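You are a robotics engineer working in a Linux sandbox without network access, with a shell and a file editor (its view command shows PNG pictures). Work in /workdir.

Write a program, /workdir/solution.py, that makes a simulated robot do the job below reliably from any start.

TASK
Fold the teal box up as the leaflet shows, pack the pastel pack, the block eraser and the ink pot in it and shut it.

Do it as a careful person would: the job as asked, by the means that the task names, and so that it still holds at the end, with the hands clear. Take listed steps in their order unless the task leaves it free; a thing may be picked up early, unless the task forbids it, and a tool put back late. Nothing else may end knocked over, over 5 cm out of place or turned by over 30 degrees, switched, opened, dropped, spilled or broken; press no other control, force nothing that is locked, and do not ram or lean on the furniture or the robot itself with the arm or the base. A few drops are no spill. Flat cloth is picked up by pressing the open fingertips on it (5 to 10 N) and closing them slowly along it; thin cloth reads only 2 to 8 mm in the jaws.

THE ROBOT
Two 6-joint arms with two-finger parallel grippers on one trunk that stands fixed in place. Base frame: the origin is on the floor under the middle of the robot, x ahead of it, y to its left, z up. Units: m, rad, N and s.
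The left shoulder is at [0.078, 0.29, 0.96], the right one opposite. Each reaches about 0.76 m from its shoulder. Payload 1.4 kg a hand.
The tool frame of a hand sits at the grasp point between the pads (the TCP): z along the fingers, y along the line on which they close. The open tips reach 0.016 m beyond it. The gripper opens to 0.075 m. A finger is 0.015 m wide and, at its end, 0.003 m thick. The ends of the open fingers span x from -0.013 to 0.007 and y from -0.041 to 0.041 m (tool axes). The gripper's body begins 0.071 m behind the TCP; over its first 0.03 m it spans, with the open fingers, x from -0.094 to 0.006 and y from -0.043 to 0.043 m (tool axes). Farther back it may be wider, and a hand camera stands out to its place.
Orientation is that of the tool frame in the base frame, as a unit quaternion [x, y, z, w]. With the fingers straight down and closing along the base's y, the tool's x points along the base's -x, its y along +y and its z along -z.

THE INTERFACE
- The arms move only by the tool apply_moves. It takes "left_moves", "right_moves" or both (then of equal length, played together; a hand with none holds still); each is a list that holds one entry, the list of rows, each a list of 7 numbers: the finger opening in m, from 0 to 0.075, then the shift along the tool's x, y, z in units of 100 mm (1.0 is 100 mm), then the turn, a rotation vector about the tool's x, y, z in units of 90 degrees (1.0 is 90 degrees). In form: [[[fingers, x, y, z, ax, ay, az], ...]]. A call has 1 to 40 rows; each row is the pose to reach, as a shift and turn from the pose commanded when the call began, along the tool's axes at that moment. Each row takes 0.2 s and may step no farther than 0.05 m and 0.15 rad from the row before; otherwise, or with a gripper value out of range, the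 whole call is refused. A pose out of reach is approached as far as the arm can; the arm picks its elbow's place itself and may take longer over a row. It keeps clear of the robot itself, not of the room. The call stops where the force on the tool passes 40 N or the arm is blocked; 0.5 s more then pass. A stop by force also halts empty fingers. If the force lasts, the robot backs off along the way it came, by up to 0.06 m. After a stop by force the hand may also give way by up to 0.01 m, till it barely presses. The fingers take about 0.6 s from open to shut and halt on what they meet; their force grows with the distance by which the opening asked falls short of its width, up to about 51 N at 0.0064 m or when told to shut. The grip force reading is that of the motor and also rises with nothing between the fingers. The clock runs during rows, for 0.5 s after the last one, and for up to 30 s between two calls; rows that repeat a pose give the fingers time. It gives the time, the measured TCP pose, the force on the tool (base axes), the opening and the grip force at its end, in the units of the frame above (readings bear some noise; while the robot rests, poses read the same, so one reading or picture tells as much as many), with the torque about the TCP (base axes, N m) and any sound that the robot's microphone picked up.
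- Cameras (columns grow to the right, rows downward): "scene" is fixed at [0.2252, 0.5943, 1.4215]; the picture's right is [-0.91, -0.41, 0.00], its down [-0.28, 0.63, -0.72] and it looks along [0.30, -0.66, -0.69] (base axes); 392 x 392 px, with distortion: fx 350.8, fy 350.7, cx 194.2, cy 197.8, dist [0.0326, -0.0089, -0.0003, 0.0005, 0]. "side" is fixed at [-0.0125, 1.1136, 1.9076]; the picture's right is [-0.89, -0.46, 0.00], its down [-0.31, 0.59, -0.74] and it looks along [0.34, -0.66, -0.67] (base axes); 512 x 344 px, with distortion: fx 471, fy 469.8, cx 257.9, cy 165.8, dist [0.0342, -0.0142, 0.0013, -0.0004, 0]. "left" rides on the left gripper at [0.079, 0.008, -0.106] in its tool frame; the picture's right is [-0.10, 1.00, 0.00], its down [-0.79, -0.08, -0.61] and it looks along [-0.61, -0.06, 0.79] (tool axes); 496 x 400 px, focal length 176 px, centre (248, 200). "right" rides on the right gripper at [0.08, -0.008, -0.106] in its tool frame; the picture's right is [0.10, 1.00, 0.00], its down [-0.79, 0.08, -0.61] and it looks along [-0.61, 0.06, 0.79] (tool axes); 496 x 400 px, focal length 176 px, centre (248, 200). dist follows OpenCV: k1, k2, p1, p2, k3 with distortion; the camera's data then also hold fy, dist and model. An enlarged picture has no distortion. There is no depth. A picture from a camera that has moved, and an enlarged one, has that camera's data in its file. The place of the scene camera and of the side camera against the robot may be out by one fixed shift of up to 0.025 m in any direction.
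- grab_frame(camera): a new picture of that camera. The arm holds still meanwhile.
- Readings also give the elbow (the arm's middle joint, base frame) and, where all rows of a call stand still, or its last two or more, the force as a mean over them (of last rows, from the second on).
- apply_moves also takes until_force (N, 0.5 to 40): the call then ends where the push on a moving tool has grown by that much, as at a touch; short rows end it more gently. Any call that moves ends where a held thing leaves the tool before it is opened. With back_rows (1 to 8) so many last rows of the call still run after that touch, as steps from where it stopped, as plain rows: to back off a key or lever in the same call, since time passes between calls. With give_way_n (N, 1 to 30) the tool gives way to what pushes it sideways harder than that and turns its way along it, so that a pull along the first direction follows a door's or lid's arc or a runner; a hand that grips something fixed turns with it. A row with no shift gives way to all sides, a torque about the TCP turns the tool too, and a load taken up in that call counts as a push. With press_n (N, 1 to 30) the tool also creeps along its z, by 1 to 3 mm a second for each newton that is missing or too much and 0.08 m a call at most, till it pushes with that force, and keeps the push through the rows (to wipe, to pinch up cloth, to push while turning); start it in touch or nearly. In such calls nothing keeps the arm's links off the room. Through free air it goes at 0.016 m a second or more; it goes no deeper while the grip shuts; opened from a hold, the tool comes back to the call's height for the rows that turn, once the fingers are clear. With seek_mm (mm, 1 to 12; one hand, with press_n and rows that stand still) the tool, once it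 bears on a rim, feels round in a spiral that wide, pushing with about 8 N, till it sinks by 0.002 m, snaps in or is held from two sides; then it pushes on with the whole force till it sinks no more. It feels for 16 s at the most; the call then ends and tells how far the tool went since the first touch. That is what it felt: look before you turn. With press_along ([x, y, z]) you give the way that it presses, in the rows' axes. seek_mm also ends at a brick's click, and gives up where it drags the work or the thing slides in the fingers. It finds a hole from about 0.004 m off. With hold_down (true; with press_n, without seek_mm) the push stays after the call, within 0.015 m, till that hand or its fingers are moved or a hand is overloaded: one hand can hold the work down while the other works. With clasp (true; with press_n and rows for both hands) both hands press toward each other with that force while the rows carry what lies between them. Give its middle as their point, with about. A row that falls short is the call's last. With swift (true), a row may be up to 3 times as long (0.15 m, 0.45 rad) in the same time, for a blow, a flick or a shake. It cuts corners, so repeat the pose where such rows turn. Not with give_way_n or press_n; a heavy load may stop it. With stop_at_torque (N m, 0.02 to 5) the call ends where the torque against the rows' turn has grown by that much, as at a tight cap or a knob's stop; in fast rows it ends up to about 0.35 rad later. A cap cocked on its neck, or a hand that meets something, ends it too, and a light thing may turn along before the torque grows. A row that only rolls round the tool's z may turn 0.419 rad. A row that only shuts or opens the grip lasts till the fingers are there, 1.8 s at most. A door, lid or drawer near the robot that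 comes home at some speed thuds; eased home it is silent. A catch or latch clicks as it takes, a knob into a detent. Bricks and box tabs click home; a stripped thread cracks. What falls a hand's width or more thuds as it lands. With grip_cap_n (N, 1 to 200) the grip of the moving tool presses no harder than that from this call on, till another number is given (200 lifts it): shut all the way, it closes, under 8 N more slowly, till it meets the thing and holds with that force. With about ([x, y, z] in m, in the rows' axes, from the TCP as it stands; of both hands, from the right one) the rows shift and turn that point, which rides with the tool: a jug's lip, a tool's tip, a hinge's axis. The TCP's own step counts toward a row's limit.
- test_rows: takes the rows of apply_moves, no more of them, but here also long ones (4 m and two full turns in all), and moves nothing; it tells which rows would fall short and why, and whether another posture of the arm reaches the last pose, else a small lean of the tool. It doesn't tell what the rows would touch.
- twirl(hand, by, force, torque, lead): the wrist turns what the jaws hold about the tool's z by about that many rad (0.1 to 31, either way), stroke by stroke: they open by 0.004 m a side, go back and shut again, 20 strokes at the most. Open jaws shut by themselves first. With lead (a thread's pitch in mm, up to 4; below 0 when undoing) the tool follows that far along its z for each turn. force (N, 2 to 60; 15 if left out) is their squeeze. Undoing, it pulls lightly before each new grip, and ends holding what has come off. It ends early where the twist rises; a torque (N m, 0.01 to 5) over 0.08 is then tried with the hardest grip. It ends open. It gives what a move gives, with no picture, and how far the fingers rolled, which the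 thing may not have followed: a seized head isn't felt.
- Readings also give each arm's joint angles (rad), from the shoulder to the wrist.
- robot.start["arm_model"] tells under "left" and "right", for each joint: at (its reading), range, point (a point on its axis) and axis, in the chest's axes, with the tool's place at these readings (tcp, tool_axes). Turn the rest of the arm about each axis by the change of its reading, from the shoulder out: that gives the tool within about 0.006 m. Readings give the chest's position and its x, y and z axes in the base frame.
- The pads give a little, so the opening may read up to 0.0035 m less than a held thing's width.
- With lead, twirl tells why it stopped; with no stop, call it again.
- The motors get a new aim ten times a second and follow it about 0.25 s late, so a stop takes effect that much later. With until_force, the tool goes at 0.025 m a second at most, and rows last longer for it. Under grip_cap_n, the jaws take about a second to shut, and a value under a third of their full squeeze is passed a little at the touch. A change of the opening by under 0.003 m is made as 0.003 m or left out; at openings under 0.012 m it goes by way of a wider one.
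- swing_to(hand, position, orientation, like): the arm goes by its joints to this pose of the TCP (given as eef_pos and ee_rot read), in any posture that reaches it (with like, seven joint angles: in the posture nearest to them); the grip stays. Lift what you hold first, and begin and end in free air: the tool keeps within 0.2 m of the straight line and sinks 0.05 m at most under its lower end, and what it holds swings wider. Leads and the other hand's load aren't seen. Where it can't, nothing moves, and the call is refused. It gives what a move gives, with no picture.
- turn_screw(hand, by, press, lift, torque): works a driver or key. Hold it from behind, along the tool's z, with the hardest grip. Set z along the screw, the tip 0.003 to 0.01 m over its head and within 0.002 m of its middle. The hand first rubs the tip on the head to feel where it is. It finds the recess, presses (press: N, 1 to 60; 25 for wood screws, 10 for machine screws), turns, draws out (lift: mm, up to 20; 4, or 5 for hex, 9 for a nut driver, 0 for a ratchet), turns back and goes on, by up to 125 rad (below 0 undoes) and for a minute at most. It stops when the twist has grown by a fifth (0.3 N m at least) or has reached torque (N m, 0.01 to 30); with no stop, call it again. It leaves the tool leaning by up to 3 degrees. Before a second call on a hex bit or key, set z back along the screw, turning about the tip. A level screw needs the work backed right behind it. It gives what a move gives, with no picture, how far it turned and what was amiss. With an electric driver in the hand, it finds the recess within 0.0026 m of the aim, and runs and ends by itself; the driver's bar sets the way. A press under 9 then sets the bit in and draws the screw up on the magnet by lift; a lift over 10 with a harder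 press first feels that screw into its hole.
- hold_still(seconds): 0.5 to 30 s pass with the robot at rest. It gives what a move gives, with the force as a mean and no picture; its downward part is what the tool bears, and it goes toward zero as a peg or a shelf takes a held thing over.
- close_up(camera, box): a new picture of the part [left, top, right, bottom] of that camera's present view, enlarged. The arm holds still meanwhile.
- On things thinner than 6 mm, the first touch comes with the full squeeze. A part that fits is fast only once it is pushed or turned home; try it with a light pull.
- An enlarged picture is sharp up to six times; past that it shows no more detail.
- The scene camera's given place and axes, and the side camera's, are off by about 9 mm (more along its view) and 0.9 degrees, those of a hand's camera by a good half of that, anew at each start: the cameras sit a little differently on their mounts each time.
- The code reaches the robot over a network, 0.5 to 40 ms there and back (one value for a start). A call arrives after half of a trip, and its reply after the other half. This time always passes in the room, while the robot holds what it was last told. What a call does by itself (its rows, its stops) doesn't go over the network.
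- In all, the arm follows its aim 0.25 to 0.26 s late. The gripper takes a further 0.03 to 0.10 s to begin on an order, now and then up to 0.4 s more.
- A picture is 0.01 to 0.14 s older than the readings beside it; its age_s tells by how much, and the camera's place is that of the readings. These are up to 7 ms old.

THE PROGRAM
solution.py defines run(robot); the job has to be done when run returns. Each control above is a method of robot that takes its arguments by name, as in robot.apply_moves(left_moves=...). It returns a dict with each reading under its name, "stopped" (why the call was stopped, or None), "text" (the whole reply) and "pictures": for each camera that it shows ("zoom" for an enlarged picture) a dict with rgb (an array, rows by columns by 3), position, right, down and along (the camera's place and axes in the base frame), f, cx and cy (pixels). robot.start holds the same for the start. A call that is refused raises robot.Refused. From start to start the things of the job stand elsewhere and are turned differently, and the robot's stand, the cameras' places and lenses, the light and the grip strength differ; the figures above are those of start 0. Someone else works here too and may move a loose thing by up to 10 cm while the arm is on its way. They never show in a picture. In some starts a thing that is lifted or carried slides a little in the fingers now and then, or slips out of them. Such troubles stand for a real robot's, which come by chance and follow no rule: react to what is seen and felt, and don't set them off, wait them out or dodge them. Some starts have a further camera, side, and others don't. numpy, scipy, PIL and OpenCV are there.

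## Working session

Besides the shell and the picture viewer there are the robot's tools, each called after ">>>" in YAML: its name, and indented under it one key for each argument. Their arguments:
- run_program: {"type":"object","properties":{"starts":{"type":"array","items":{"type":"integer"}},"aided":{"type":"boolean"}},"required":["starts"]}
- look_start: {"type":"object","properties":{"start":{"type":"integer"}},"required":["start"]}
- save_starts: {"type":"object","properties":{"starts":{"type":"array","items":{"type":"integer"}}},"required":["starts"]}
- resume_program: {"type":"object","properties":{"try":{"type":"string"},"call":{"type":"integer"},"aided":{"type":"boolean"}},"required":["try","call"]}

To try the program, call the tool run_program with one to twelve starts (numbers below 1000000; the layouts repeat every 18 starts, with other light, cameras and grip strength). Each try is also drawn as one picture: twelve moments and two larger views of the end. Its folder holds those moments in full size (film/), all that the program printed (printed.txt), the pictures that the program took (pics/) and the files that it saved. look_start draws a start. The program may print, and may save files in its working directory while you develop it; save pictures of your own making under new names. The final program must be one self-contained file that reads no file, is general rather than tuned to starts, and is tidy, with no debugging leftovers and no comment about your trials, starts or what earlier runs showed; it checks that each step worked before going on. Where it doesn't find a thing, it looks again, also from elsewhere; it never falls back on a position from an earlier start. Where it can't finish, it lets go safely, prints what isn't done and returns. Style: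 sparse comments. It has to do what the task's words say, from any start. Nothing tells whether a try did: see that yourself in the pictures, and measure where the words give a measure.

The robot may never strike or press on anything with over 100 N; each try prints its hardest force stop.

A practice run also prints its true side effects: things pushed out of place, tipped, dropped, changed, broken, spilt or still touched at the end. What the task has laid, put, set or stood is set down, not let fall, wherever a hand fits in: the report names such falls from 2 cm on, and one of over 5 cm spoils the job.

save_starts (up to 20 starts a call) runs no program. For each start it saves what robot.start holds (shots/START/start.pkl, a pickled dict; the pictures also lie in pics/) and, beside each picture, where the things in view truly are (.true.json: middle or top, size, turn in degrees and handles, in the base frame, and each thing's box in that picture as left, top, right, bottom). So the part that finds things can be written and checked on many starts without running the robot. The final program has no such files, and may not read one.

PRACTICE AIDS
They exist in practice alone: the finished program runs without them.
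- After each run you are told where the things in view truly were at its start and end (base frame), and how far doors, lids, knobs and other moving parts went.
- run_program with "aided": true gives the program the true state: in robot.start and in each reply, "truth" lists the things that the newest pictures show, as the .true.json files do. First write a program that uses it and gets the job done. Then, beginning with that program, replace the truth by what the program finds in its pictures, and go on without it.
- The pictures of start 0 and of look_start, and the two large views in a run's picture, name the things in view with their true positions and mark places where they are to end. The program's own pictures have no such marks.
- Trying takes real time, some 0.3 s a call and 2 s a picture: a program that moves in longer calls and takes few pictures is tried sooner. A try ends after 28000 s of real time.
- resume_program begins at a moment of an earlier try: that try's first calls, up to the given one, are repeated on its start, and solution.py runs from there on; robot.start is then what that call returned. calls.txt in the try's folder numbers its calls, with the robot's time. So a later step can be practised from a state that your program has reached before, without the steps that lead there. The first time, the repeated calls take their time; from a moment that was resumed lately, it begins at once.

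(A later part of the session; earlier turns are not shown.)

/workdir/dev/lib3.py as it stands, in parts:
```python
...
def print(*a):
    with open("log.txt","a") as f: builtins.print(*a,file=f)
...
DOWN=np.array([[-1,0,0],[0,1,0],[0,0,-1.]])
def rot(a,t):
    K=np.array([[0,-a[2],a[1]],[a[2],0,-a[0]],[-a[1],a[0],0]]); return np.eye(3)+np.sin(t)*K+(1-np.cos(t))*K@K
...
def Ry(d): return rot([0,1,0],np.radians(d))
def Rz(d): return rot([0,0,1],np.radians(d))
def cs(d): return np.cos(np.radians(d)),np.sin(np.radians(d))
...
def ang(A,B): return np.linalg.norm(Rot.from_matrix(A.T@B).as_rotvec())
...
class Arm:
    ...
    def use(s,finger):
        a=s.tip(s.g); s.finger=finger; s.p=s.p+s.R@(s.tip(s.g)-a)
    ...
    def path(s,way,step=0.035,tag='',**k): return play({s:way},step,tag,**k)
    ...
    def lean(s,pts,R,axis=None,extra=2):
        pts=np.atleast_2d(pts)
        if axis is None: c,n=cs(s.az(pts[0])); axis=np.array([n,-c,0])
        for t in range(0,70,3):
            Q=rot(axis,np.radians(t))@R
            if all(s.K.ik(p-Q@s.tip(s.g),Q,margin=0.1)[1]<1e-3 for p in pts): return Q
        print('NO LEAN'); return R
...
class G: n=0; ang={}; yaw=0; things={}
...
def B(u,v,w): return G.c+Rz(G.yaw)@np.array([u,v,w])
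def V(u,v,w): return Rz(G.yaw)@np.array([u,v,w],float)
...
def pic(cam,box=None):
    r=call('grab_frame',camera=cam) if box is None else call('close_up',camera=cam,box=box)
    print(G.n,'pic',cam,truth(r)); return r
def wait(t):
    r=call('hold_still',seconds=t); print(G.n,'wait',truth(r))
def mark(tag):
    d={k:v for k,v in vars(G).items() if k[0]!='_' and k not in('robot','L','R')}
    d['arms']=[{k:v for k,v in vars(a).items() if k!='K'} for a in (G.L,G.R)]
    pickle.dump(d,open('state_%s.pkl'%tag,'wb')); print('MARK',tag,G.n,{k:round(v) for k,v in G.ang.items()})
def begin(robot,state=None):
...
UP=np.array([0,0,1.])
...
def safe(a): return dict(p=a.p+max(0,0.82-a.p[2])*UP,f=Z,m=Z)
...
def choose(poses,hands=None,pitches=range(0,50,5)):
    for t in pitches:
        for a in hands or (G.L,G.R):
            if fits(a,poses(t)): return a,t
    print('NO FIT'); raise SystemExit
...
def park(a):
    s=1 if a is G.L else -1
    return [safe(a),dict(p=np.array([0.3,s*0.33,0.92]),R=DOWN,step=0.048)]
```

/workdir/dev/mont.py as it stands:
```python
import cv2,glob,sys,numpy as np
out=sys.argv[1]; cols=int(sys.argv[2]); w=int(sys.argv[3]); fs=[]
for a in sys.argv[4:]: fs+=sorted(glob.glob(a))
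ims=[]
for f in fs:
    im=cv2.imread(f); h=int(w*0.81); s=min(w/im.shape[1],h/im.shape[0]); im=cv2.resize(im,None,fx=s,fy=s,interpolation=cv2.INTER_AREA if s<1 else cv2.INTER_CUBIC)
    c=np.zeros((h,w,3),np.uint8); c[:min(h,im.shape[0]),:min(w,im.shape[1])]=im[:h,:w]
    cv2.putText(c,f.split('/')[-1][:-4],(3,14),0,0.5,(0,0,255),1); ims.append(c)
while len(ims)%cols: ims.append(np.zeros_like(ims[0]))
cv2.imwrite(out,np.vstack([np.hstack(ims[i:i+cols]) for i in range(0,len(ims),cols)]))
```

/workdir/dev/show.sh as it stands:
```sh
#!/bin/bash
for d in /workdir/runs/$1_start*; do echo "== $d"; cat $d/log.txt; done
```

View /workdir/tmp/a.png

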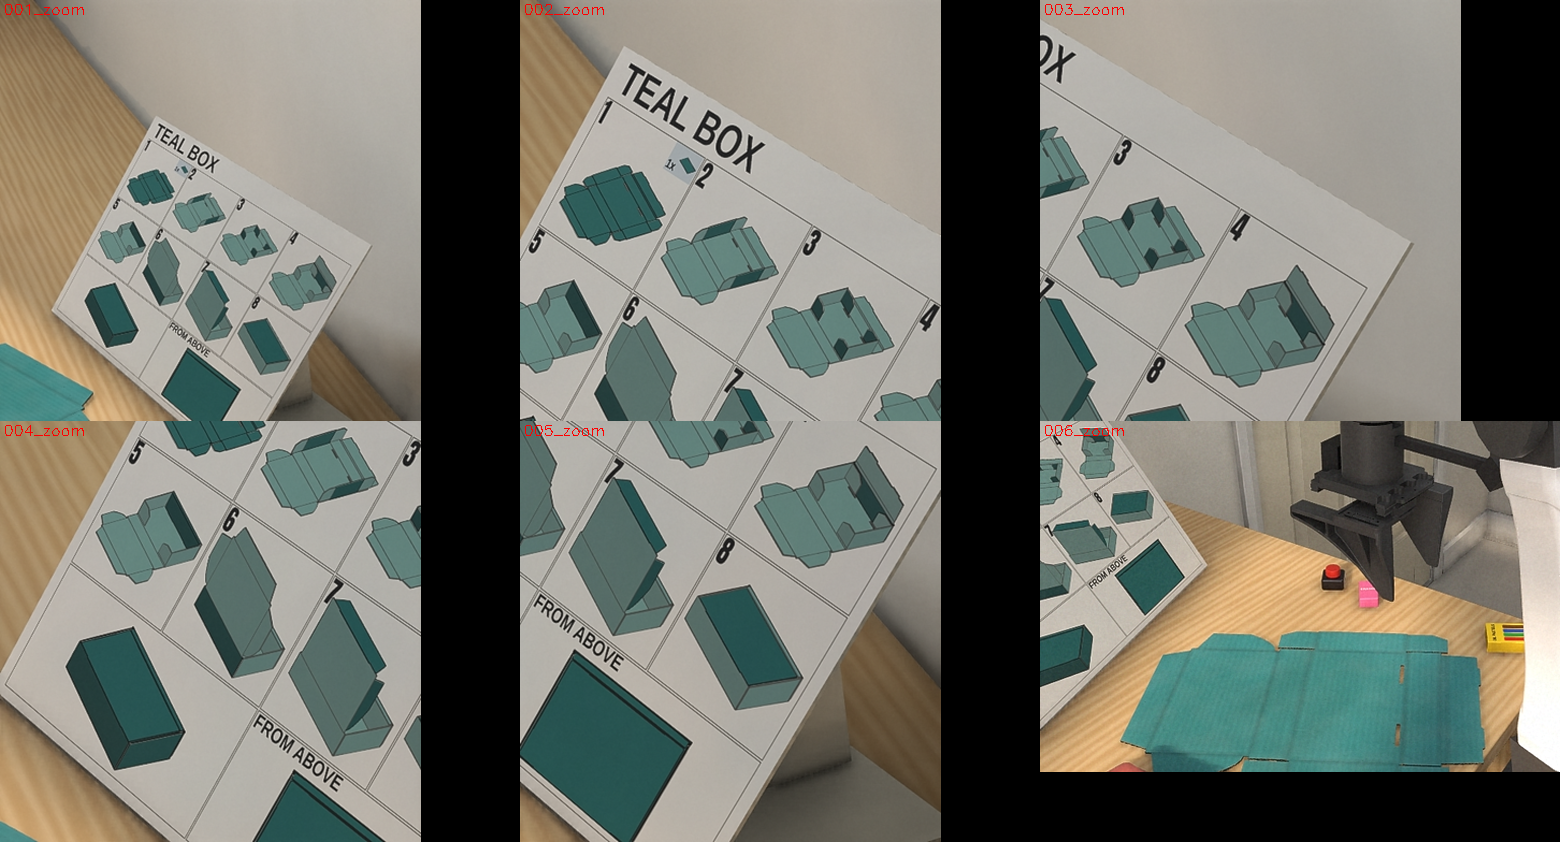

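```bash
cd /workdir && cat > dev/p3.py <<'EOF'
def other(a): return G.R if a is G.L else G.L
def sgn(a): return 1 if a is G.L else -1
def hold(a,p,F=14,tilt=20,side=Z,yaw=None):
    a.use(0)
    az=a.az(p)
    R=a.lean([p,p+0.08*UP],Rz(az)@Ry(-tilt)@Rz(0 if yaw is None else yaw-az)@DOWN)
    a.path([safe(a),dict(p=p+0.08*UP,R=R,g=0,shut=False,step=0.045),dict(p=p+0.005*UP,step=0.025),dict(f=-F*UP+side)],tag='hold')
def unhold(a):
    a.path([dict(f=Z),dict(p=a.p+0.08*UP)]+park(a)[1:],tag='unhold')
def crack(s,P=20,N=22):
    n=V(0,s,0); Lw=0.044; ax=np.cross(n,UP)
    H=B(0,s*0.1015,0.003)
    ori=lambda t,phi: rot(ax,np.radians(phi))@Rz(G.yaw)@Ry(-t)@DOWN
    a,t=choose(lambda t:[(H+0.02*n+0.06*UP,ori(t,-3)),(H+0.02*n,ori(t,-3)),(H+0.02*n+0.015*UP,ori(t,30))],hands=(G.L,G.R)[::s])
    print('CRACK',s,a.name,t)
    b=other(a)
    if b.p[2]<0.9 or abs(b.p[1])<0.3: b.path(park(b))
    R=ori(t,-2.5)
    a.use(-1 if R[:,1]@n>0 else 1)
    for k in range(3):
        F1=B(0,s*(0.1015-0.020),0.003)
        a.path([safe(a),dict(p=F1+0.06*UP,R=R,g=0.075,step=0.045),dict(p=F1+0.002*UP,step=0.02),dict(f=-(N+4)*UP,m=-5*0.075*ax)],tag='down')
        a.path([dict(g=0.062,shut=True,n=6)],tag='close',grip_cap_n=P)
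        g=a.op; d=g-Lw; ok=False
        if g>0.047:
            a.p=a.at(); R0=a.mR.copy(); a.R=R0.copy(); a.g=g; H=a.p+d*n
            way=[]
            for th in [3,6,9,12,15,18,22,26,30,35,40,45]:
                c,sn=cs(th); phi=np.arctan2(Lw*sn,d+Lw*c)
                way.append(dict(R=rot(ax,phi)@R0,g=np.hypot(Lw*sn,d+Lw*c),f=-N*UP,m=0.1*max(0,1-th/20)*ax))
            a.path(way,tag='lift d=%.0f'%(d*1e3))
        a.path([dict(g=0.075,shut=False,n=2),dict(f=Z,m=Z),dict(p=a.p+0.05*UP)],tag='off')
        if G.ang.get('LS' if s>0 else 'RS',0)>10: break
    return a
def overfold(s,top=135,lean=28):
    a=G.L if s>0 else G.R; h=other(a)
    n=V(0,s,0); Lw=0.044; ax=np.cross(n,UP); H=B(0,s*0.1015,0.0015)
    ori=lambda t: rot(ax,np.radians(-lean))@Rz(G.yaw)@Ry(-t)@DOWN
    _,t=choose(lambda t:[(H+0.06*n+0.06*UP,ori(t)),(H+0.06*n,ori(t)),(H-0.03*n+0.02*UP,ori(t)),(H+0.07*UP,ori(t))],hands=[a])
    R=ori(t); a.use(0)
    w=[safe(a),dict(p=H+0.058*n+0.06*UP,R=R,g=0,step=0.045)]
    if h.p[2]<0.9 and (h.p-H)@n>-0.1: h.path(park(h))
    a.path(w)
    hold(h,B(0,-s*0.055,0),12)
    H=B(0,s*0.1015,0.0015)
    cl,sl=cs(lean); fd=sl*n+cl*UP
    def at(th):
        c,sn=cs(th); e=c*n+sn*UP; nrm=c*UP-sn*n
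        p=H+Lw*e-0.011*fd if th<90-lean else H+(Lw-0.011)*e
        return dict(p=p-0.004*nrm,f=2.5*nrm,step=0.008)
    way=[dict(p=H+0.056*n+0.001*UP,step=0.02),dict(p=H+0.040*n+0.002*UP,step=0.008)]+[at(x) for x in np.linspace(20,top,14)]
    a.path(way,tag='over')
    wait(3)
    a.path([dict(f=Z,p=H+0.01*n+0.07*UP,step=0.02)],tag='off')
def ear(s,e,top=148):
    a=G.L if s>0 else G.R
    th=G.ang['LS' if s>0 else 'RS']; c,sn=cs(th)
    w=0.026
    Hh=lambda: B(e*0.06,s*(0.1015+w*c/sn*0.5),w)
    n=V(0,s,0); d=V(e,0,0)
    ori=lambda t: Rz(G.yaw)@Ry(-t)@DOWN
    _,t=choose(lambda t:[(Hh()+0.04*d+0.025*n+z*UP,ori(t)) for z in(0,0.05)]+[(Hh()-0.04*n,ori(t))],hands=[a])
    a.use(0); r=0.032
    def at(x):
        c,sn=cs(x); ev=c*d-sn*n; nrm=-sn*d-c*n
        return dict(p=Hh()+r*ev-0.005*nrm,f=1.2*nrm,step=0.01)
    P=Hh()+r*d+0.028*n
    a.path([safe(a),dict(p=P+0.05*UP,R=ori(t),g=0,step=0.045),dict(p=P,step=0.02)]+[at(x) for x in np.linspace(0,top,12)],tag='ear %d %d t%d'%(s,e,t))
    wait(2)
    pic(a.name)
    a.path([dict(f=Z,p=a.p+0.05*UP-0.01*n,step=0.02)],tag='off')
EOF
cat > dev/e15.py <<'EOF'
def main(robot):
    L,R=begin(robot)
    crack(1); crack(-1); mark('crack')
    overfold(-1); ear(-1,1); ear(-1,-1)
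    overfold(1); mark('sides'); ear(1,1); ear(1,-1); mark('ears')
    pic('scene')
EOF
cat dev/lib3.py dev/p3.py dev/e15.py > solution.py
```

```text
(no output)
```

>>> run_program:
  starts: [0,13,15,17]
  aided: true

```text
start 0: the program ran to its end; ended at 127 s after 49 calls; force stops 0; side effects: kit box is still touched; picture: runs/021_start0/film.png
truly, at the start (base frame, m): teal box middle [0.411, 0.104, 0.741], turned -85.0 degrees; pastel pack middle [0.433, -0.11, 0.748], turned -36.0 degrees; teal box inside top [0.413, 0.104, 0.743], turned -85.0 degrees; block eraser middle [0.319, -0.12, 0.748], turned 38.0 degrees; ink pot middle [0.638, -0.056, 0.755], turned 167.0 degrees; teal box wall top middle [0.301, 0.094, 0.741], turned to -0.0 degrees (shut 90.0, open 0.0); teal box front wall middle [0.326, 0.096, 0.741], turned to -0.0 degrees (shut 90.0, open 0.0); teal box inner wall middle [0.276, 0.092, 0.741], turned to 0.0 degrees (shut 90.0, open 0.0); teal box left front ear middle [0.313, 0.219, 0.741], turned to -0.0 degrees (shut 90.0, open 0.0); teal box right front ear middle [0.334, -0.026, 0.741], turned to -0.0 degrees (shut 90.0, open 0.0); teal box left side middle [0.4, 0.227, 0.741], turned to 0.0 degrees (shut 90.0, open 0.0); teal box right side middle [0.422, -0.019, 0.741], turned to 0.0 degrees (shut 90.0, open 0.0); teal box back wall middle [0.496, 0.111, 0.741], turned to -0.0 degrees (shut 90.0, open 0.0); teal box left back ear middle [0.485, 0.234, 0.741], turned to 0.0 degrees (shut 90.0, open 0.0); teal box right back ear middle [0.506, -0.011, 0.741], turned to 0.0 degrees (shut 90.0, open 0.0); teal box lid middle [0.577, 0.118, 0.741], turned to -0.0 degrees (shut 90.0, open 0.0)
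truly, at the end (base frame, m): teal box middle [0.408, 0.12, 0.741], turned -82.0 degrees; pastel pack middle [0.433, -0.11, 0.748], turned -36.0 degrees; teal box inside top [0.409, 0.12, 0.743], turned -82.0 degrees; block eraser middle [0.319, -0.12, 0.748], turned 38.0 degrees; ink pot middle [0.638, -0.056, 0.755], turned 167.0 degrees; teal box right side middle [0.424, 0.004, 0.756], turned to 42.3 degrees (shut 90.0, open 0.0); teal box left side middle [0.393, 0.227, 0.762], turned to 72.9 degrees (shut 90.0, open 0.0); teal box left front ear middle [0.306, 0.214, 0.762], turned to 1.3 degrees (shut 90.0, open 0.0); teal box right front ear middle [0.336, -0.008, 0.756], turned to 0.6 degrees (shut 90.0, open 0.0); teal box front wall middle [0.323, 0.108, 0.742], turned to 0.0 degrees (shut 90.0, open 0.0); teal box right back ear middle [0.508, 0.016, 0.756], turned to 1.1 degrees (shut 90.0, open 0.0); teal box back wall middle [0.493, 0.132, 0.741], turned to -0.0 degrees (shut 90.0, open 0.0); teal box wall top middle [0.298, 0.105, 0.742], turned to -0.1 degrees (shut 90.0, open 0.0); teal box inner wall middle [0.274, 0.102, 0.742], turned to 0.5 degrees (shut 90.0, open 0.0); teal box left back ear middle [0.478, 0.236, 0.763], turned to 6.3 degrees (shut 90.0, open 0.0); teal box right lid wing middle [0.59, 0.031, 0.742], turned to 0.1 degrees (shut 90.0, open 0.0)
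truly, parts that move: teal box wall top turns from 90 (shut) to 0 (open) degrees: -0 at the start, -0.1 to -0 on the way, -0.1 at the end; teal box front wall turns from 90 (shut) to 0 (open) degrees: -0 at the start, -0 to 0.2 on the way, 0 at the end; teal box inner wall turns from 90 (shut) to 0 (open) degrees: 0 at the start, 0 to 0.5 on the way, 0.5 at the end; teal box left front ear turns from 90 (shut) to 0 (open) degrees: -0 at the start, -0 to 1.4 on the way, 1.3 at the end; teal box right front ear turns from 90 (shut) to 0 (open) degrees: -0 at the start, -0 to 0.7 on the way, 0.6 at the end; teal box left side turns from 90 (shut) to 0 (open) degrees: 0 at the start, 0 to 129.8 on the way, 72.9 at the end; teal box right side turns from 90 (shut) to 0 (open) degrees: 0 at the start, 0 to 78 on the way, 42.3 at the end; teal box back wall turns from 90 (shut) to 0 (open) degrees: -0 at the start, -0 to -0 on the way, -0 at the end

start 13: the program ran to its end; ended at 114 s after 45 calls; force stops 1, the hardest at 40 N; side effects: shirts was pushed out of place; kit box is still touched; picture: runs/021_start13/film.png
truly, at the start (base frame, m): teal box middle [0.392, 0.167, 0.742], turned -108.0 degrees; pastel pack middle [0.302, -0.051, 0.748], turned 155.0 degrees; teal box inside top [0.394, 0.166, 0.743], turned -108.0 degrees; block eraser middle [0.578, -0.058, 0.748], turned -28.0 degrees; ink pot middle [0.397, -0.092, 0.755], turned 95.0 degrees; teal box front wall middle [0.311, 0.193, 0.742], turned to -0.1 degrees (shut 90.0, open 0.0); teal box wall top middle [0.287, 0.201, 0.742], turned to 0.0 degrees (shut 90.0, open 0.0); teal box inner wall middle [0.264, 0.209, 0.742], turned to 0.0 degrees (shut 90.0,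 open 0.0); teal box left front ear middle [0.347, 0.311, 0.742], turned to -0.0 degrees (shut 90.0, open 0.0); teal box left side middle [0.431, 0.284, 0.742], turned to -0.0 degrees (shut 90.0, open 0.0); teal box right front ear middle [0.27, 0.077, 0.742], turned to -0.0 degrees (shut 90.0, open 0.0); teal box back wall middle [0.474, 0.14, 0.742], turned to -0.0 degrees (shut 90.0, open 0.0); teal box right side middle [0.354, 0.05, 0.742], turned to -0.0 degrees (shut 90.0, open 0.0); teal box left back ear middle [0.511, 0.257, 0.742], turned to 0.0 degrees (shut 90.0, open 0.0); folded red t-shirt middle [0.395, 0.42, 0.771], turned -89.0 degrees; teal box right back ear middle [0.435, 0.023, 0.742], turned to 0.0 degrees (shut 90.0, open 0.0)
truly, at the end (base frame, m): teal box middle [0.392, 0.165, 0.741], turned -108.0 degrees; pastel pack middle [0.302, -0.051, 0.748], turned 155.0 degrees; teal box inside top [0.394, 0.164, 0.743], turned -108.0 degrees; block eraser middle [0.578, -0.058, 0.748], turned -28.0 degrees; ink pot middle [0.397, -0.092, 0.755], turned 95.0 degrees; teal box right side middle [0.355, 0.05, 0.752], turned to 28.2 degrees (shut 90.0, open 0.0); teal box front wall middle [0.311, 0.191, 0.742], turned to 0.1 degrees (shut 90.0, open 0.0); teal box left side middle [0.43, 0.281, 0.746], turned to 13.3 degrees (shut 90.0, open 0.0); teal box right front ear middle [0.272, 0.078, 0.752], turned to 0.8 degrees (shut 90.0, open 0.0); teal box left front ear middle [0.347, 0.308, 0.747], turned to 1.9 degrees (shut 90.0, open 0.0); folded red t-shirt middle [0.424, 0.363, 0.771], turned -83.0 degrees; teal box wall top middle [0.287, 0.199, 0.742], turned to 0.0 degrees (shut 90.0, open 0.0); teal box back wall middle [0.474, 0.138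, 0.741], turned to 0.0 degrees (shut 90.0, open 0.0); teal box right back ear middle [0.436, 0.024, 0.752], turned to 1.1 degrees (shut 90.0, open 0.0); teal box inner wall middle [0.264, 0.207, 0.742], turned to 0.0 degrees (shut 90.0, open 0.0); teal box left back ear middle [0.511, 0.255, 0.746], turned to -0.8 degrees (shut 90.0, open 0.0)
truly, parts that move: teal box front wall turns from 90 (shut) to 0 (open) degrees: -0.1 at the start, -0.1 to 0.1 on the way, 0.1 at the end; teal box wall top turns from 90 (shut) to 0 (open) degrees: 0 at the start, 0 to 0 on the way, 0 at the end; teal box inner wall turns from 90 (shut) to 0 (open) degrees: 0 at the start, 0 to 0 on the way, 0 at the end; teal box left front ear turns from 90 (shut) to 0 (open) degrees: -0 at the start, -1.5 to 4.8 on the way, 1.9 at the end; teal box left side turns from 90 (shut) to 0 (open) degrees: -0 at the start, -0 to 44.3 on the way, 13.3 at the end; teal box right front ear turns from 90 (shut) to 0 (open) degrees: -0 at the start, -0 to 0.8 on the way, 0.8 at the end; teal box back wall turns from 90 (shut) to 0 (open) degrees: -0 at the start, -0 to -0 on the way, 0 at the end; teal box right side turns from 90 (shut) to 0 (open) degrees: -0 at the start, -0 to 51 on the way, 28.2 at the end

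start 15: the program ran to its end; ended at 91 s after 37 calls; force stops 1, the hardest at 40 N; side effects: kit box is still touched; picture: runs/021_start15/film.png
truly, at the start (base frame, m): teal box middle [0.399, 0.13, 0.741], turned -80.0 degrees; pastel pack middle [0.305, -0.082, 0.748], turned -77.0 degrees; teal box inside top [0.401, 0.13, 0.743], turned -80.0 degrees; block eraser middle [0.453, -0.114, 0.748], turned 121.0 degrees; ink pot middle [0.527, -0.081, 0.755], turned 158.0 degrees; teal box front wall middle [0.315, 0.114, 0.741], turned to -0.0 degrees (shut 90.0, open 0.0); teal box wall top middle [0.29, 0.11, 0.741], turned to -0.0 degrees (shut 90.0, open 0.0); teal box inner wall middle [0.266, 0.105, 0.741], turned to 0.0 degrees (shut 90.0, open 0.0); teal box left front ear middle [0.29, 0.235, 0.741], turned to -0.0 degrees (shut 90.0, open 0.0); teal box right front ear middle [0.335, -0.007, 0.741], turned to -0.0 degrees (shut 90.0, open 0.0); teal box left side middle [0.377, 0.251, 0.741], turned to 0.0 degrees (shut 90.0, open 0.0); teal box right side middle [0.421, 0.009, 0.741], turned to 0.0 degrees (shut 90.0, open 0.0); teal box back wall middle [0.483, 0.145, 0.741], turned to -0.0 degrees (shut 90.0, open 0.0); teal box left back ear middle [0.461, 0.266, 0.741], turned to 0.0 degrees (shut 90.0, open 0.0); teal box right back ear middle [0.505, 0.024, 0.741], turned to 0.0 degrees (shut 90.0, open 0.0); teal box lid middle [0.562, 0.16, 0.741], turned to -0.0 degrees (shut 90.0, open 0.0)
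truly, at the end (base frame, m): teal box middle [0.391, 0.159, 0.741], turned -85.0 degrees; pastel pack middle [0.305, -0.082, 0.748], turned -77.0 degrees; teal box inside top [0.392, 0.159, 0.743], turned -85.0 degrees; block eraser middle [0.453, -0.114, 0.748], turned 121.0 degrees; ink pot middle [0.527, -0.081, 0.755], turned 158.0 degrees; teal box right side middle [0.402, 0.037, 0.746], turned to 12.5 degrees (shut 90.0, open 0.0); teal box front wall middle [0.305, 0.151, 0.742], turned to 0.0 degrees (shut 90.0, open 0.0); teal box right front ear middle [0.315, 0.029, 0.746], turned to 0.1 degrees (shut 90.0, open 0.0); teal box left side middle [0.379, 0.281, 0.748], turned to 16.2 degrees (shut 90.0, open 0.0); teal box back wall middle [0.476, 0.167, 0.741], turned to 0.0 degrees (shut 90.0, open 0.0); teal box right back ear middle [0.487, 0.045, 0.746], turned to 0.0 degrees (shut 90.0, open 0.0); teal box wall top middle [0.281, 0.148, 0.742], turned to -0.0 degrees (shut 90.0, open 0.0); teal box left front ear middle [0.292, 0.272, 0.747], turned to -0.0 degrees (shut 90.0, open 0.0); teal box inner wall middle [0.256, 0.146, 0.742], turned to -0.0 degrees (shut 90.0, open 0.0); teal box left back ear middle [0.464, 0.288, 0.747], turned to -0.0 degrees (shut 90.0, open 0.0); folded red t-shirt middle [0.395, 0.42, 0.771], turned -89.0 degrees
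truly, parts that move: teal box front wall turns from 90 (shut) to 0 (open) degrees: -0 at the start, -0 to 0.1 on the way, 0 at the end; teal box wall top turns from 90 (shut) to 0 (open) degrees: -0 at the start, -0 to -0 on the way, -0 at the end; teal box inner wall turns from 90 (shut) to 0 (open) degrees: 0 at the start, 0 to 0 on the way, -0 at the end; teal box left front ear turns from 90 (shut) to 0 (open) degrees: -0 at the start, -0 to 0.1 on the way, -0 at the end; teal box right front ear turns from 90 (shut) to 0 (open) degrees: -0 at the start, -0 to 0.1 on the way, 0.1 at the end; teal box left side turns from 90 (shut) to 0 (open) degrees: 0 at the start, 0 to 42.9 on the way, 16.2 at the end; teal box right side turns from 90 (shut) to 0 (open) degrees: 0 at the start, 0 to 18 on the way, 12.5 at the end; teal box back wall turns from 90 (shut) to 0 (open) degrees: -0 at the start, -0 to -0 on the way, 0 at the end

start 17: the program ran to its end; ended at 105 s after 41 calls; force stops 0; side effects: kit box is still touched; picture: runs/021_start17/film.png
truly, at the start (base frame, m): teal box middle [0.391, 0.117, 0.741], turned -77.0 degrees; pastel pack middle [0.288, -0.115, 0.748], turned 97.0 degrees; teal box inside top [0.393, 0.117, 0.743], turned -77.0 degrees; block eraser middle [0.521, -0.116, 0.748], turned -92.0 degrees; ink pot middle [0.432, -0.088, 0.755], turned -40.0 degrees; teal box right front ear middle [0.334, -0.023, 0.741], turned to -0.0 degrees (shut 90.0, open 0.0); teal box left front ear middle [0.277, 0.216, 0.741], turned to -0.0 degrees (shut 90.0, open 0.0); teal box front wall middle [0.308, 0.097, 0.741], turned to -0.0 degrees (shut 90.0, open 0.0); teal box wall top middle [0.283, 0.091,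 0.741], turned to -0.0 degrees (shut 90.0, open 0.0); teal box inner wall middle [0.26, 0.086, 0.741], turned to 0.0 degrees (shut 90.0, open 0.0); teal box left side middle [0.362, 0.237, 0.741], turned to 0.0 degrees (shut 90.0, open 0.0); teal box right side middle [0.419, -0.003, 0.741], turned to 0.0 degrees (shut 90.0, open 0.0); teal box left back ear middle [0.445, 0.256, 0.741], turned to 0.0 degrees (shut 90.0, open 0.0); teal box back wall middle [0.474, 0.137, 0.741], turned to -0.0 degrees (shut 90.0, open 0.0); teal box right back ear middle [0.502, 0.017, 0.741], turned to 0.0 degrees (shut 90.0, open 0.0); folded red t-shirt middle [0.395, 0.42, 0.771], turned -89.0 degrees
truly, at the end (base frame, m): teal box middle [0.399, 0.135, 0.741], turned -81.0 degrees; pastel pack middle [0.288, -0.115, 0.748], turned 97.0 degrees; teal box inside top [0.401, 0.135, 0.743], turned -81.0 degrees; block eraser middle [0.521, -0.116, 0.748], turned -92.0 degrees; ink pot middle [0.432, -0.088, 0.755], turned -40.0 degrees; teal box right side middle [0.416, 0.021, 0.758], turned to 48.0 degrees (shut 90.0, open 0.0); teal box right front ear middle [0.348, 0.03, 0.775], turned to 79.5 degrees (shut 90.0, open 0.0); teal box right back ear middle [0.472, 0.048, 0.774], turned to 92.7 degrees (shut 90.0, open 0.0); teal box left front ear middle [0.296, 0.228, 0.762], turned to 5.8 degrees (shut 90.0, open 0.0); teal box left side middle [0.383, 0.244, 0.761], turned to 67.2 degrees (shut 90.0, open 0.0); teal box front wall middle [0.314, 0.122, 0.742], turned to 0.1 degrees (shut 90.0, open 0.0); teal box wall top middle [0.29, 0.119, 0.742], turned to -0.0 degrees (shut 90.0, open 0.0); teal box back wall middle [0.484, 0.148, 0.742], turned to 0.0 degrees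 (shut 90.0, open 0.0); teal box left back ear middle [0.446, 0.231, 0.771], turned to 89.3 degrees (shut 90.0, open 0.0); teal box inner wall middle [0.266, 0.115, 0.742], turned to -0.0 degrees (shut 90.0, open 0.0); teal box lid middle [0.563, 0.16, 0.742], turned to -0.0 degrees (shut 90.0, open 0.0)
truly, parts that move: teal box right front ear turns from 90 (shut) to 0 (open) degrees: -0 at the start, -0 to 143.4 on the way, 79.5 at the end; teal box left front ear turns from 90 (shut) to 0 (open) degrees: -0 at the start, -0 to 5.9 on the way, 5.8 at the end; teal box front wall turns from 90 (shut) to 0 (open) degrees: -0 at the start, -0 to 0.2 on the way, 0.1 at the end; teal box wall top turns from 90 (shut) to 0 (open) degrees: -0 at the start, -0 to -0 on the way, -0 at the end; teal box inner wall turns from 90 (shut) to 0 (open) degrees: 0 at the start, 0 to 0 on the way, -0 at the end; teal box left side turns from 90 (shut) to 0 (open) degrees: 0 at the start, 0 to 119.8 on the way, 67.2 at the end; teal box right side turns from 90 (shut) to 0 (open) degrees: 0 at the start, 0 to 86.7 on the way, 48 at the end; teal box left back ear turns from 90 (shut) to 0 (open) degrees: 0 at the start, 0 to 159.7 on the way, 89.3 at the end
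```

```bash
cd /workdir && dev/show.sh 021
```

```text
== /workdir/runs/021_start0
CRACK 1 left 0
1  r e[-1 -2 -2] F[0 1 1] op75.0 | 
2 down l e[-6  5 -3] F[-2 -1 30] op74.5 | 
3 close l e[-6  8 -2] F[-1  4 27] op63.6 | box [0.411, 0.109, 0.741] -85.0 t0
4 lift d=20 l e[3 5 4] F[-3  0 23] op29.4 | box [0.411, 0.11, 0.741] -85.0 t0 LS 2
5 off l e[7 4 5] F[ 0 -1  1] op75.0 | 
6 down l e[-10   5  -4] F[ 0 -4 31] op74.5 | 
7 close l e[-7  6 -2] F[-3  4 27] op64.1 | box [0.411, 0.114, 0.741] -85.0 t0
8 lift d=20 l e[ 4 16  5] F[-2  0 20] op25.2 | box [0.413, 0.108, 0.741] -85.0 t0 LS 15
9 off l e[7 7 3] F[0 0 0] op74.8 | box [0.413, 0.106, 0.742] -85.0 t0
CRACK -1 left 0
10 down l e[-6  1  1] F[-2  1 29] op75.0 | 
11 close l e[-4  1  1] F[ 1  0 26] op51.8 | 
12 lift d=8 l e[ 0 -4 -6] F[ 1 -1 16] op13.7 | box [0.413, 0.105, 0.741] -85.0 t0 RS 1
13 off l e[ 3 -7  5] F[-1  0 -1] op75.0 | box [0.413, 0.107, 0.742] -85.0 t0
14 down l e[-3  4  0] F[-1  0 30] op75.0 | 
15 close l e[-1  1  0] F[-1 -2 27] op53.8 | box [0.414, 0.104, 0.741] -85.0 t0
16 lift d=10 l e[ 0 -5 -7] F[ 2 -1 16] op24.9 | box [0.414, 0.106, 0.741] -85.0 t0 RS 9
17 off l e[ 2 -6  2] F[ 0 -1  0] op75.0 | box [0.413, 0.108, 0.742] -85.0 t0
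18 down l e[-3  5  0] F[ 0  0 28] op75.0 | 
19 close l e[-1  2  1] F[-1 -2 26] op53.5 | box [0.414, 0.106, 0.741] -85.0 t0
20 lift d=10 l e[  2 -12  -5] F[ 1 -4 16] op36.7 | box [0.414, 0.108, 0.741] -85.0 t0 RS 48
21 off l e[ 2 -6  4] F[ 0  0 -1] op74.8 | box [0.414, 0.114, 0.742] -86.0 t0 RS 20
MARK crack 21 {'LS': 15, 'RS': 20}
22  l e[1 0 3] F[1 0 0] op74.8 | 
23  r e[ 3  0 -1] F[-3 -2  0] op0.0 | 
24 hold l e[-13   4  -6] F[-2  0 16] op19.6 | box [0.415, 0.116, 0.741] -86.0 t0
25 over r e[  1 -20  -8] F[-4 -7  2] op0.0 | box [0.416, 0.117, 0.741] -86.0 t0 RS 78
26 wait 
27 off r e[-2 -1 -2] F[2 2 0] op0.0 | RS 42
28 ear -1 1 t15 r e[-8 -9 -8] F[ 3  2 -1] op0.0 | RBE 1
29 wait 
30 pic right 
31 off r e[-2 -3 -8] F[-1 -2  0] op0.0 | 
   >> the right forearm leant on something, up to 8 N
32 ear -1 -1 t0 r e[-1 -2  5] F[-3 -2  0] op0.0 | 
33 wait 
34 pic right 
35 off r e[-3  2 -2] F[1 0 0] op0.0 | 
36  l e[ 1  5 -1] F[-1  0  0] op0.0 | box [0.415, 0.118, 0.742] -86.0 t0
37 hold r e[-8 -3 -1] F[-1 -1 16] op0.0 | 
38 over l e[-1  2  0] F[0 3 3] op0.0 | LS 128
39 wait LS 130
40 off l e[2 1 2] F[ 0  0 -2] op0.0 | LS 73
MARK sides 40 {'LS': 73, 'RS': 42, 'RBE': 1}
41 ear 1 1 t0 l e[33 23  4] F[6 2 1] op0.0 | box [0.405, 0.12, 0.741] -81.0 t0 LBE 20 LS 96
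42 wait 
43 pic left 
44 off l e[ 5  3 -1] F[ 0  0 -2] op0.0 | box [0.403, 0.12, 0.741] -80.0 t0 LBE 6 LS 73
45 ear 1 -1 t0 l e[-27  23   4] F[-4  2  2] op0.0 | box [0.407, 0.12, 0.741] -82.0 t0 LFE 1 LS 104
46 wait box [0.408, 0.12, 0.741] -82.0 t0
47 pic left 
48 off l e[6 3 0] F[ 0  1 -1] op0.0 | LS 73
MARK ears 48 {'LS': 73, 'RS': 42, 'RBE': 1, 'LBE': 6, 'LFE': 1}
49 pic scene 
== /workdir/runs/021_start13
CRACK 1 left 0
1  r e[-2 -3 -1] F[ 1 -1  0] op75.0 | 
2 down l e[-4 -2 -5] F[ 1 -6 28] op74.2 | 
3 close l e[-2  6 -6] F[ 2  5 24] op58.7 | box [0.393, 0.17, 0.741] -108.0 t0
4 lift d=15 l e[2 1 7] F[-1  1 25] op51.2 | LS 44 LFE -2
5 off l e[6 7 7] F[-1  1  0] op75.0 | LS 17
CRACK -1 left 0
6 down l e[-5 -5 -3] F[ 1  0 29] op75.0 | 
7 close l e[-6 -5 -3] F[ 0 -1 26] op58.0 | 
   >> stopped in row 2 (left hand): the force on the tool passed its limit at 40 N (the readings are from after the stop); the commanded pose is now the measured one
8 lift d=14 l e[ 0 -2  2] F[0 0 2] op55.0 | box [0.393, 0.169, 0.741] -108.0 t0 RBE 1
9 off l e[ 0 -4  4] F[0 0 0] op75.0 | box [0.393, 0.17, 0.742] -108.0 t0
10 down l e[-5  2 -3] F[ 0  1 30] op75.0 | 
11 close l e[-4  1 -2] F[ 0 -2 25] op65.5 | box [0.393, 0.168, 0.741] -108.0 t0
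12 lift d=22 l e[-4 -3 -5] F[ 0  4 18] op33.0 | RS 7
13 off l e[ 4 -6  1] F[ 1  1 -1] op75.0 | box [0.393, 0.167, 0.742] -108.0 t0
14 down l e[-5  1 -3] F[ 0  0 29] op75.0 | 
15 close l e[-4 -1 -2] F[ 0 -3 24] op63.8 | box [0.392, 0.165, 0.741] -108.0 t0
16 lift d=20 l e[-1 -8 -5] F[ 1 -1 20] op49.5 | box [0.393, 0.165, 0.741] -108.0 t0 RS 51
17 off l e[ 1 -8  3] F[ 0  1 -1] op74.5 | box [0.393, 0.166, 0.742] -108.0 t0 RS 21
MARK crack 17 {'LS': 17, 'LFE': -2, 'RBE': 1, 'RS': 21}
18  l e[-3 -3  3] F[ 1  1 -1] op74.5 | 
19  r e[-4  0  1] F[-1 -2  1] op0.0 | 
20 hold l e[-11   9  -2] F[-2  1 17] op27.8 | box [0.393, 0.165, 0.741] -108.0 t0
21 over r e[1 5 2] F[-2 -2  1] op0.0 | RS 28
22 wait 
23 off r e[-1  2  1] F[1 1 0] op0.0 | 
24 ear -1 1 t5 r e[ -6 -10  -7] F[2 3 0] op0.0 | box [0.394, 0.165, 0.741] -108.0 t0
25 wait 
26 pic right 
27 off r e[-1  1 -1] F[-1 -3 -1] op0.0 | 
28 ear -1 -1 t0 r e[-2 -4 -1] F[0 2 0] op0.0 | 
29 wait 
30 pic right 
31 off r e[-1  4 -1] F[ 0  0 -1] op0.0 | 
32  l e[10  8 -2] F[-2  0  0] op0.0 | box [0.392, 0.165, 0.741] -108.0 t0
33 hold r e[ -6 -10  -7] F[ 1 -1 16] op0.0 | 
34 over l e[ -2 -10  -6] F[ 2  2 -1] op0.0 | LS 16
35 wait 
36 off l e[ 0  2 -4] F[ 1  0 -1] op0.0 | 
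MARK sides 36 {'LS': 16, 'LFE': -2, 'RBE': 1, 'RS': 28}
37 ear 1 1 t5 l e[-7  6 -5] F[ 2  1 -1] op0.0 | 
38 wait 
39 pic left 
40 off l e[ 1  1 -2] F[-1  0 -1] op0.0 | 
41 ear 1 -1 t0 l e[-4  4  6] F[-3 -3  3] op0.0 | LS 11 LFE 5
42 wait 
43 pic left 
44 off l e[1 5 0] F[-1  0 -1] op0.0 | LS 13 LFE 2
MARK ears 44 {'LS': 13, 'LFE': 2, 'RBE': 1, 'RS': 28}
45 pic scene 
== /workdir/runs/021_start15
CRACK 1 left 0
1  r e[-3 -3  0] F[1 0 0] op75.0 | 
2 down l e[-8  4 -5] F[ 1  0 26] op75.0 | 
3 close l e[-7  4 -4] F[-1  3 23] op59.5 | box [0.399, 0.133, 0.741] -80.0 t0
4 lift d=16 l e[-2  6  0] F[-2  1 22] op47.7 | LS 43
5 off l e[6 4 5] F[0 0 0] op75.0 | box [0.399, 0.132, 0.742] -80.0 t0 LS 16
CRACK -1 left 0
6 down l e[-7 -2 -5] F[ 1  4 28] op74.4 | 
7 close l e[-5 -4 -4] F[ 1 -2 23] op65.1 | box [0.4, 0.128, 0.741] -80.0 t0
8 lift d=21 l e[ 1 -8  3] F[ 0  0 18] op33.5 | box [0.4, 0.13, 0.741] -80.0 t0 RS 16
9 off l e[ 1 -8  4] F[-1  0  0] op75.0 | 
MARK crack 9 {'LS': 16, 'RS': 16}
10  l e[0 0 2] F[1 0 0] op75.0 | 
11  r e[1 2 0] F[-3 -1  0] op0.0 | 
12 hold l e[-12   4  -1] F[-2  0 18] op31.0 | box [0.4, 0.131, 0.741] -80.0 t0
   >> stopped in row 9 (left hand): the force on the tool passed its limit at 40 N (the readings are from after the stop); the commanded pose is now the measured one
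13 over r e[  4 -61 -17] F[0 0 0] op0.0 | box [0.401, 0.132, 0.741] -80.0 t0 RS 18
14 wait 
15 off r e[-9 -3 -7] F[0 0 0] op0.0 | box [0.392, 0.159, 0.741] -84.0 t0
16 ear -1 1 t15 r e[ -9 -11 -12] F[2 2 0] op0.0 | box [0.391, 0.159, 0.742] -85.0 t0 RS 12
17 wait 
18 pic right 
19 off r e[ 1 -2 -8] F[ 0  1 -1] op0.0 | 
20 ear -1 -1 t0 r e[ 0 -4  3] F[-2 -3  1] op0.0 | box [0.391, 0.158, 0.741] -85.0 t0
21 wait 
22 pic right 
23 off r e[-4  2 -4] F[ 0 -1 -1] op0.0 | 
24  l e[ 21 -11  22] F[-1 -1  0] op0.0 | box [0.391, 0.159, 0.742] -85.0 t0
25 hold r e[-8 -3 -1] F[-2 -2 16] op0.0 | 
26 over l e[ 21 -25  31] F[0 0 1] op0.0 | 
27 wait 
28 off l e[ 24 -15  30] F[-1  0 -1] op0.0 | 
MARK sides 28 {'LS': 16, 'RS': 12}
29 ear 1 1 t0 l e[17 -8 25] F[ 2  0 -1] op0.0 | 
30 wait 
31 pic left 
32 off l e[23 -7 31] F[0 1 0] op0.0 | 
33 ear 1 -1 t0 l e[ 29 -10  23] F[-3  0  0] op0.0 | 
34 wait 
35 pic left 
36 off l e[24 -9 24] F[ 1  0 -1] op0.0 | 
MARK ears 36 {'LS': 16, 'RS': 12}
37 pic scene 
== /workdir/runs/021_start17
CRACK 1 left 0
1  r e[-1 -1 -1] F[0 0 1] op75.0 | 
2 down l e[-7  4 -7] F[ 0 -5 24] op74.5 | 
3 close l e[-6  8 -7] F[-2  4 22] op58.8 | box [0.39, 0.123, 0.741] -77.0 t0
4 lift d=15 l e[0 8 1] F[-1 -1 20] op30.6 | box [0.391, 0.12, 0.741] -77.0 t0 LS 15
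5 off l e[7 3 4] F[ 0  1 -1] op75.0 | box [0.391, 0.119, 0.742] -77.0 t0
CRACK -1 left 0
6 down l e[-7 -4 -6] F[ 1  2 26] op74.5 | 
7 close l e[-4 -5 -5] F[ 1 -4 23] op67.0 | box [0.392, 0.116, 0.741] -76.0 t0 RS 1
8 lift d=23 l e[-1 -6  3] F[ 1  1 17] op15.0 | box [0.392, 0.117, 0.741] -77.0 t0 RS 9
9 off l e[ 0 -6  4] F[ 0 -1  0] op75.0 | 
10 down l e[-2  1 -6] F[ 0  5 27] op74.5 | 
11 close l e[ 1 -4 -5] F[ 1 -3 24] op66.0 | box [0.392, 0.115, 0.741] -77.0 t0
12 lift d=22 l e[  1 -10   3] F[ 0 -2 20] op38.9 | box [0.392, 0.129, 0.741] -77.0 t0 RS 33
13 off l e[ 1 -9  6] F[1 0 0] op75.0 | box [0.39, 0.13, 0.742] -77.0 t0 RS 13
MARK crack 13 {'LS': 15, 'RS': 13}
14  l e[-2  3  1] F[1 1 0] op75.0 | 
15  r e[1 3 1] F[-1  0  0] op0.0 | 
16 hold l e[-8  7  0] F[-1  1 18] op29.1 | box [0.391, 0.131, 0.741] -78.0 t0
17 over r e[  4 -21  -7] F[-2 -6  2] op0.0 | box [0.391, 0.134, 0.741] -77.0 t0 RS 87
18 wait box [0.391, 0.135, 0.741] -77.0 t0
19 off r e[-5 -3 -4] F[1 0 0] op0.0 | RS 47
20 ear -1 1 t20 r e[ -4 -11  -7] F[ 3  2 -1] op0.0 | RBE 167
21 wait RBE 166
22 pic right 
23 off r e[ 4 -1  0] F[ 1 -1 -1] op0.0 | RBE 95 RS 46
24 ear -1 -1 t0 r e[-2 -3  6] F[-2 -1  0] op0.0 | RFE 143 RS 52 RBE 93
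25 wait 
26 pic right 
27 off r e[-4  3 -6] F[-1 -1  0] op0.0 | RFE 81 RS 48
28  l e[ 0  2 -1] F[-1  0  1] op0.0 | RFE 80
29 hold r e[-10  -4  -1] F[-1 -1 15] op0.0 | 
30 over l e[3 5 0] F[-2  3  3] op0.0 | LS 119
31 wait 
32 off l e[2 0 2] F[ 0  0 -2] op0.0 | LS 67
MARK sides 32 {'LS': 67, 'RS': 48, 'RBE': 93, 'RFE': 80}
33 ear 1 1 t0 l e[-2  8 -4] F[ 1 -2  0] op0.0 | LBE 160 LS 61
34 wait 
35 pic left 
36 off l e[3 3 0] F[ 0 -1 -1] op0.0 | LBE 91 LS 60
37 ear 1 -1 t0 l e[-27  21   6] F[-6  0  5] op0.0 | box [0.398, 0.135, 0.741] -81.0 t0 LFE 6 LS 89 LBE 89
38 wait 
39 pic left 
40 off l e[5 3 2] F[ 0  1 -1] op0.0 | box [0.399, 0.135, 0.741] -81.0 t0 LS 67
MARK ears 40 {'LS': 67, 'RS': 48, 'RBE': 93, 'RFE': 80, 'LBE': 89, 'LFE': 6}
41 pic scene 
```

View /workdir/runs/021_start17/film.png

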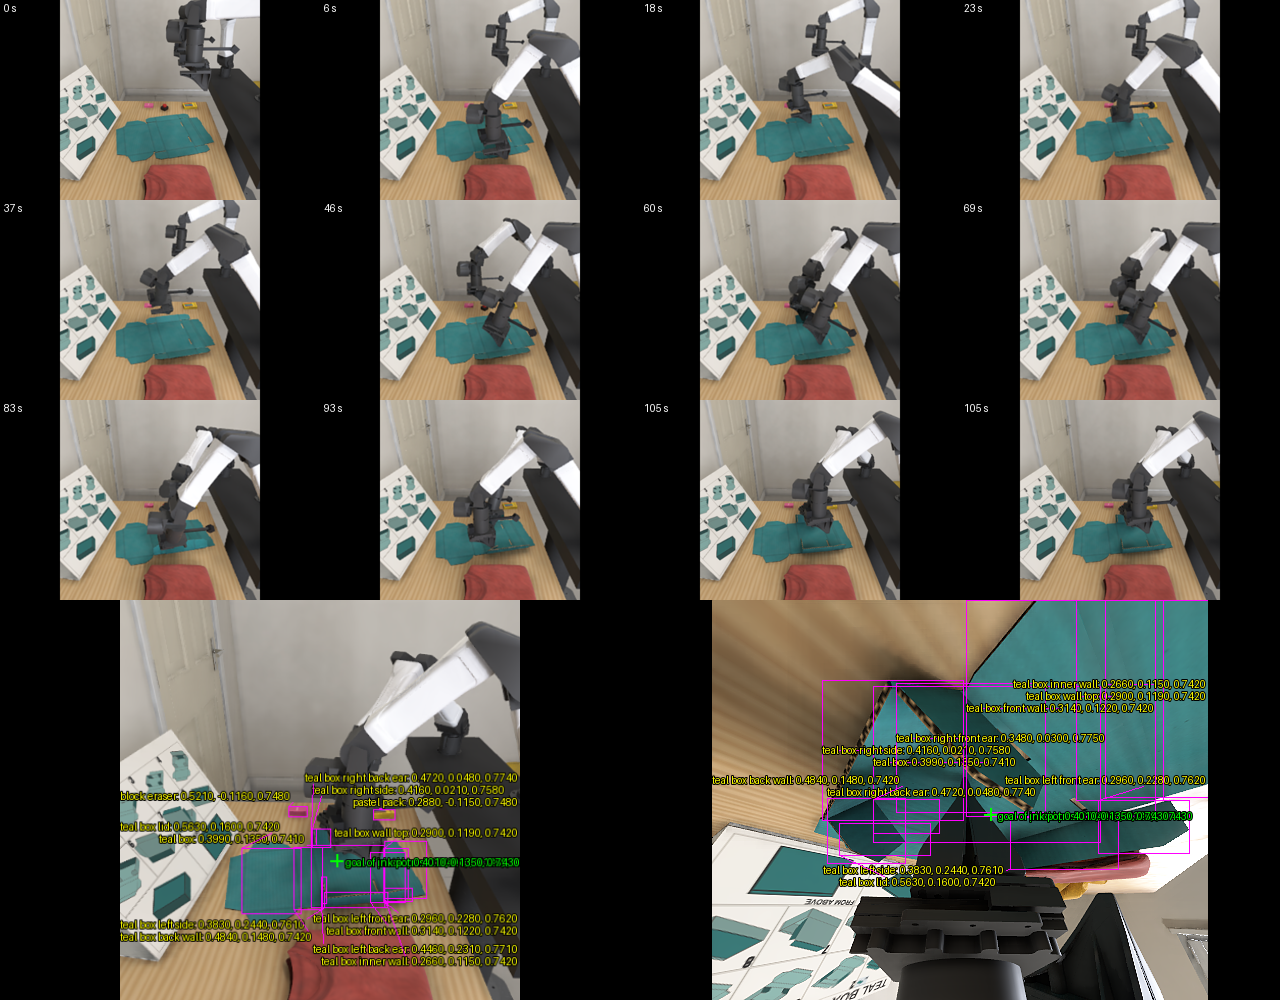

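```bash
cd /workdir
cat runs/011_start0/printed.txt | cut -c1-220 | grep -n "LS\|RS" | head -40; python - <<'EOF'
import json,numpy as np
d=json.load(open('/workdir/shots/0/pics/000_left.json')); print(d)
EOF
python dev/mont.py tmp/a.png 3 520 runs/021_start17/pics/0[1-9]*_*.png
```

```text
4:   T  box [0.412, 0.098, 0.741] -85.0 t0 | LS 55
6:   T held 90 box [0.412, 0.098, 0.741] -85.0 t0 | LS 76
8:   T free box [0.412, 0.098, 0.741] -85.0 t0 | LS 36
10:   T held 90 box [0.412, 0.098, 0.741] -85.0 t0 | LS 76
11:   T  box [0.412, 0.098, 0.741] -86.0 t0 | LS 80
13:   T free box [0.412, 0.098, 0.741] -86.0 t0 | LS 46
15:   T held 120 box [0.412, 0.098, 0.741] -86.0 t0 | LS 95
17:   T free box [0.412, 0.098, 0.741] -86.0 t0 | LS 49
19:   T held 150 box [0.412, 0.098, 0.741] -86.0 t0 | LS 135 | LFE -1 | LBE -1
21:   T free box [0.412, 0.098, 0.741] -86.0 t0 | LS 69 | LFE -1 | LBE -1
23:   T held 180 box [0.412, 0.098, 0.741] -86.0 t0 | LS 142 | LFE -14 | LBE -14
25:   T free box [0.412, 0.098, 0.741] -86.0 t0 | LS 77 | LFE -5 | LBE -5
27:   T held 180 box [0.412, 0.098, 0.741] -86.0 t0 | LS 144 | LFE -19 | LBE -19
28:   T  box [0.412, 0.098, 0.741] -86.0 t0 | LS 158 | LFE -70 | LBE -70
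30:   T free box [0.412, 0.098, 0.741] -86.0 t0 | LS 93 | LFE -36 | LBE -36
31:   T  box [0.412, 0.098, 0.741] -86.0 t0 | LS 93 | LFE -36 | LBE -36
{'position': [0.2211, 0.1543, 1.1173], 'right': [0.1092, 0.994, 0.0091], 'down': [0.7805, -0.0913, 0.6184], 'along': [0.6155, -0.0605, -0.7858], 'f': 176.3, 'cx': 248.0, 'cy': 200.0, 'age_s': 0.123}
```

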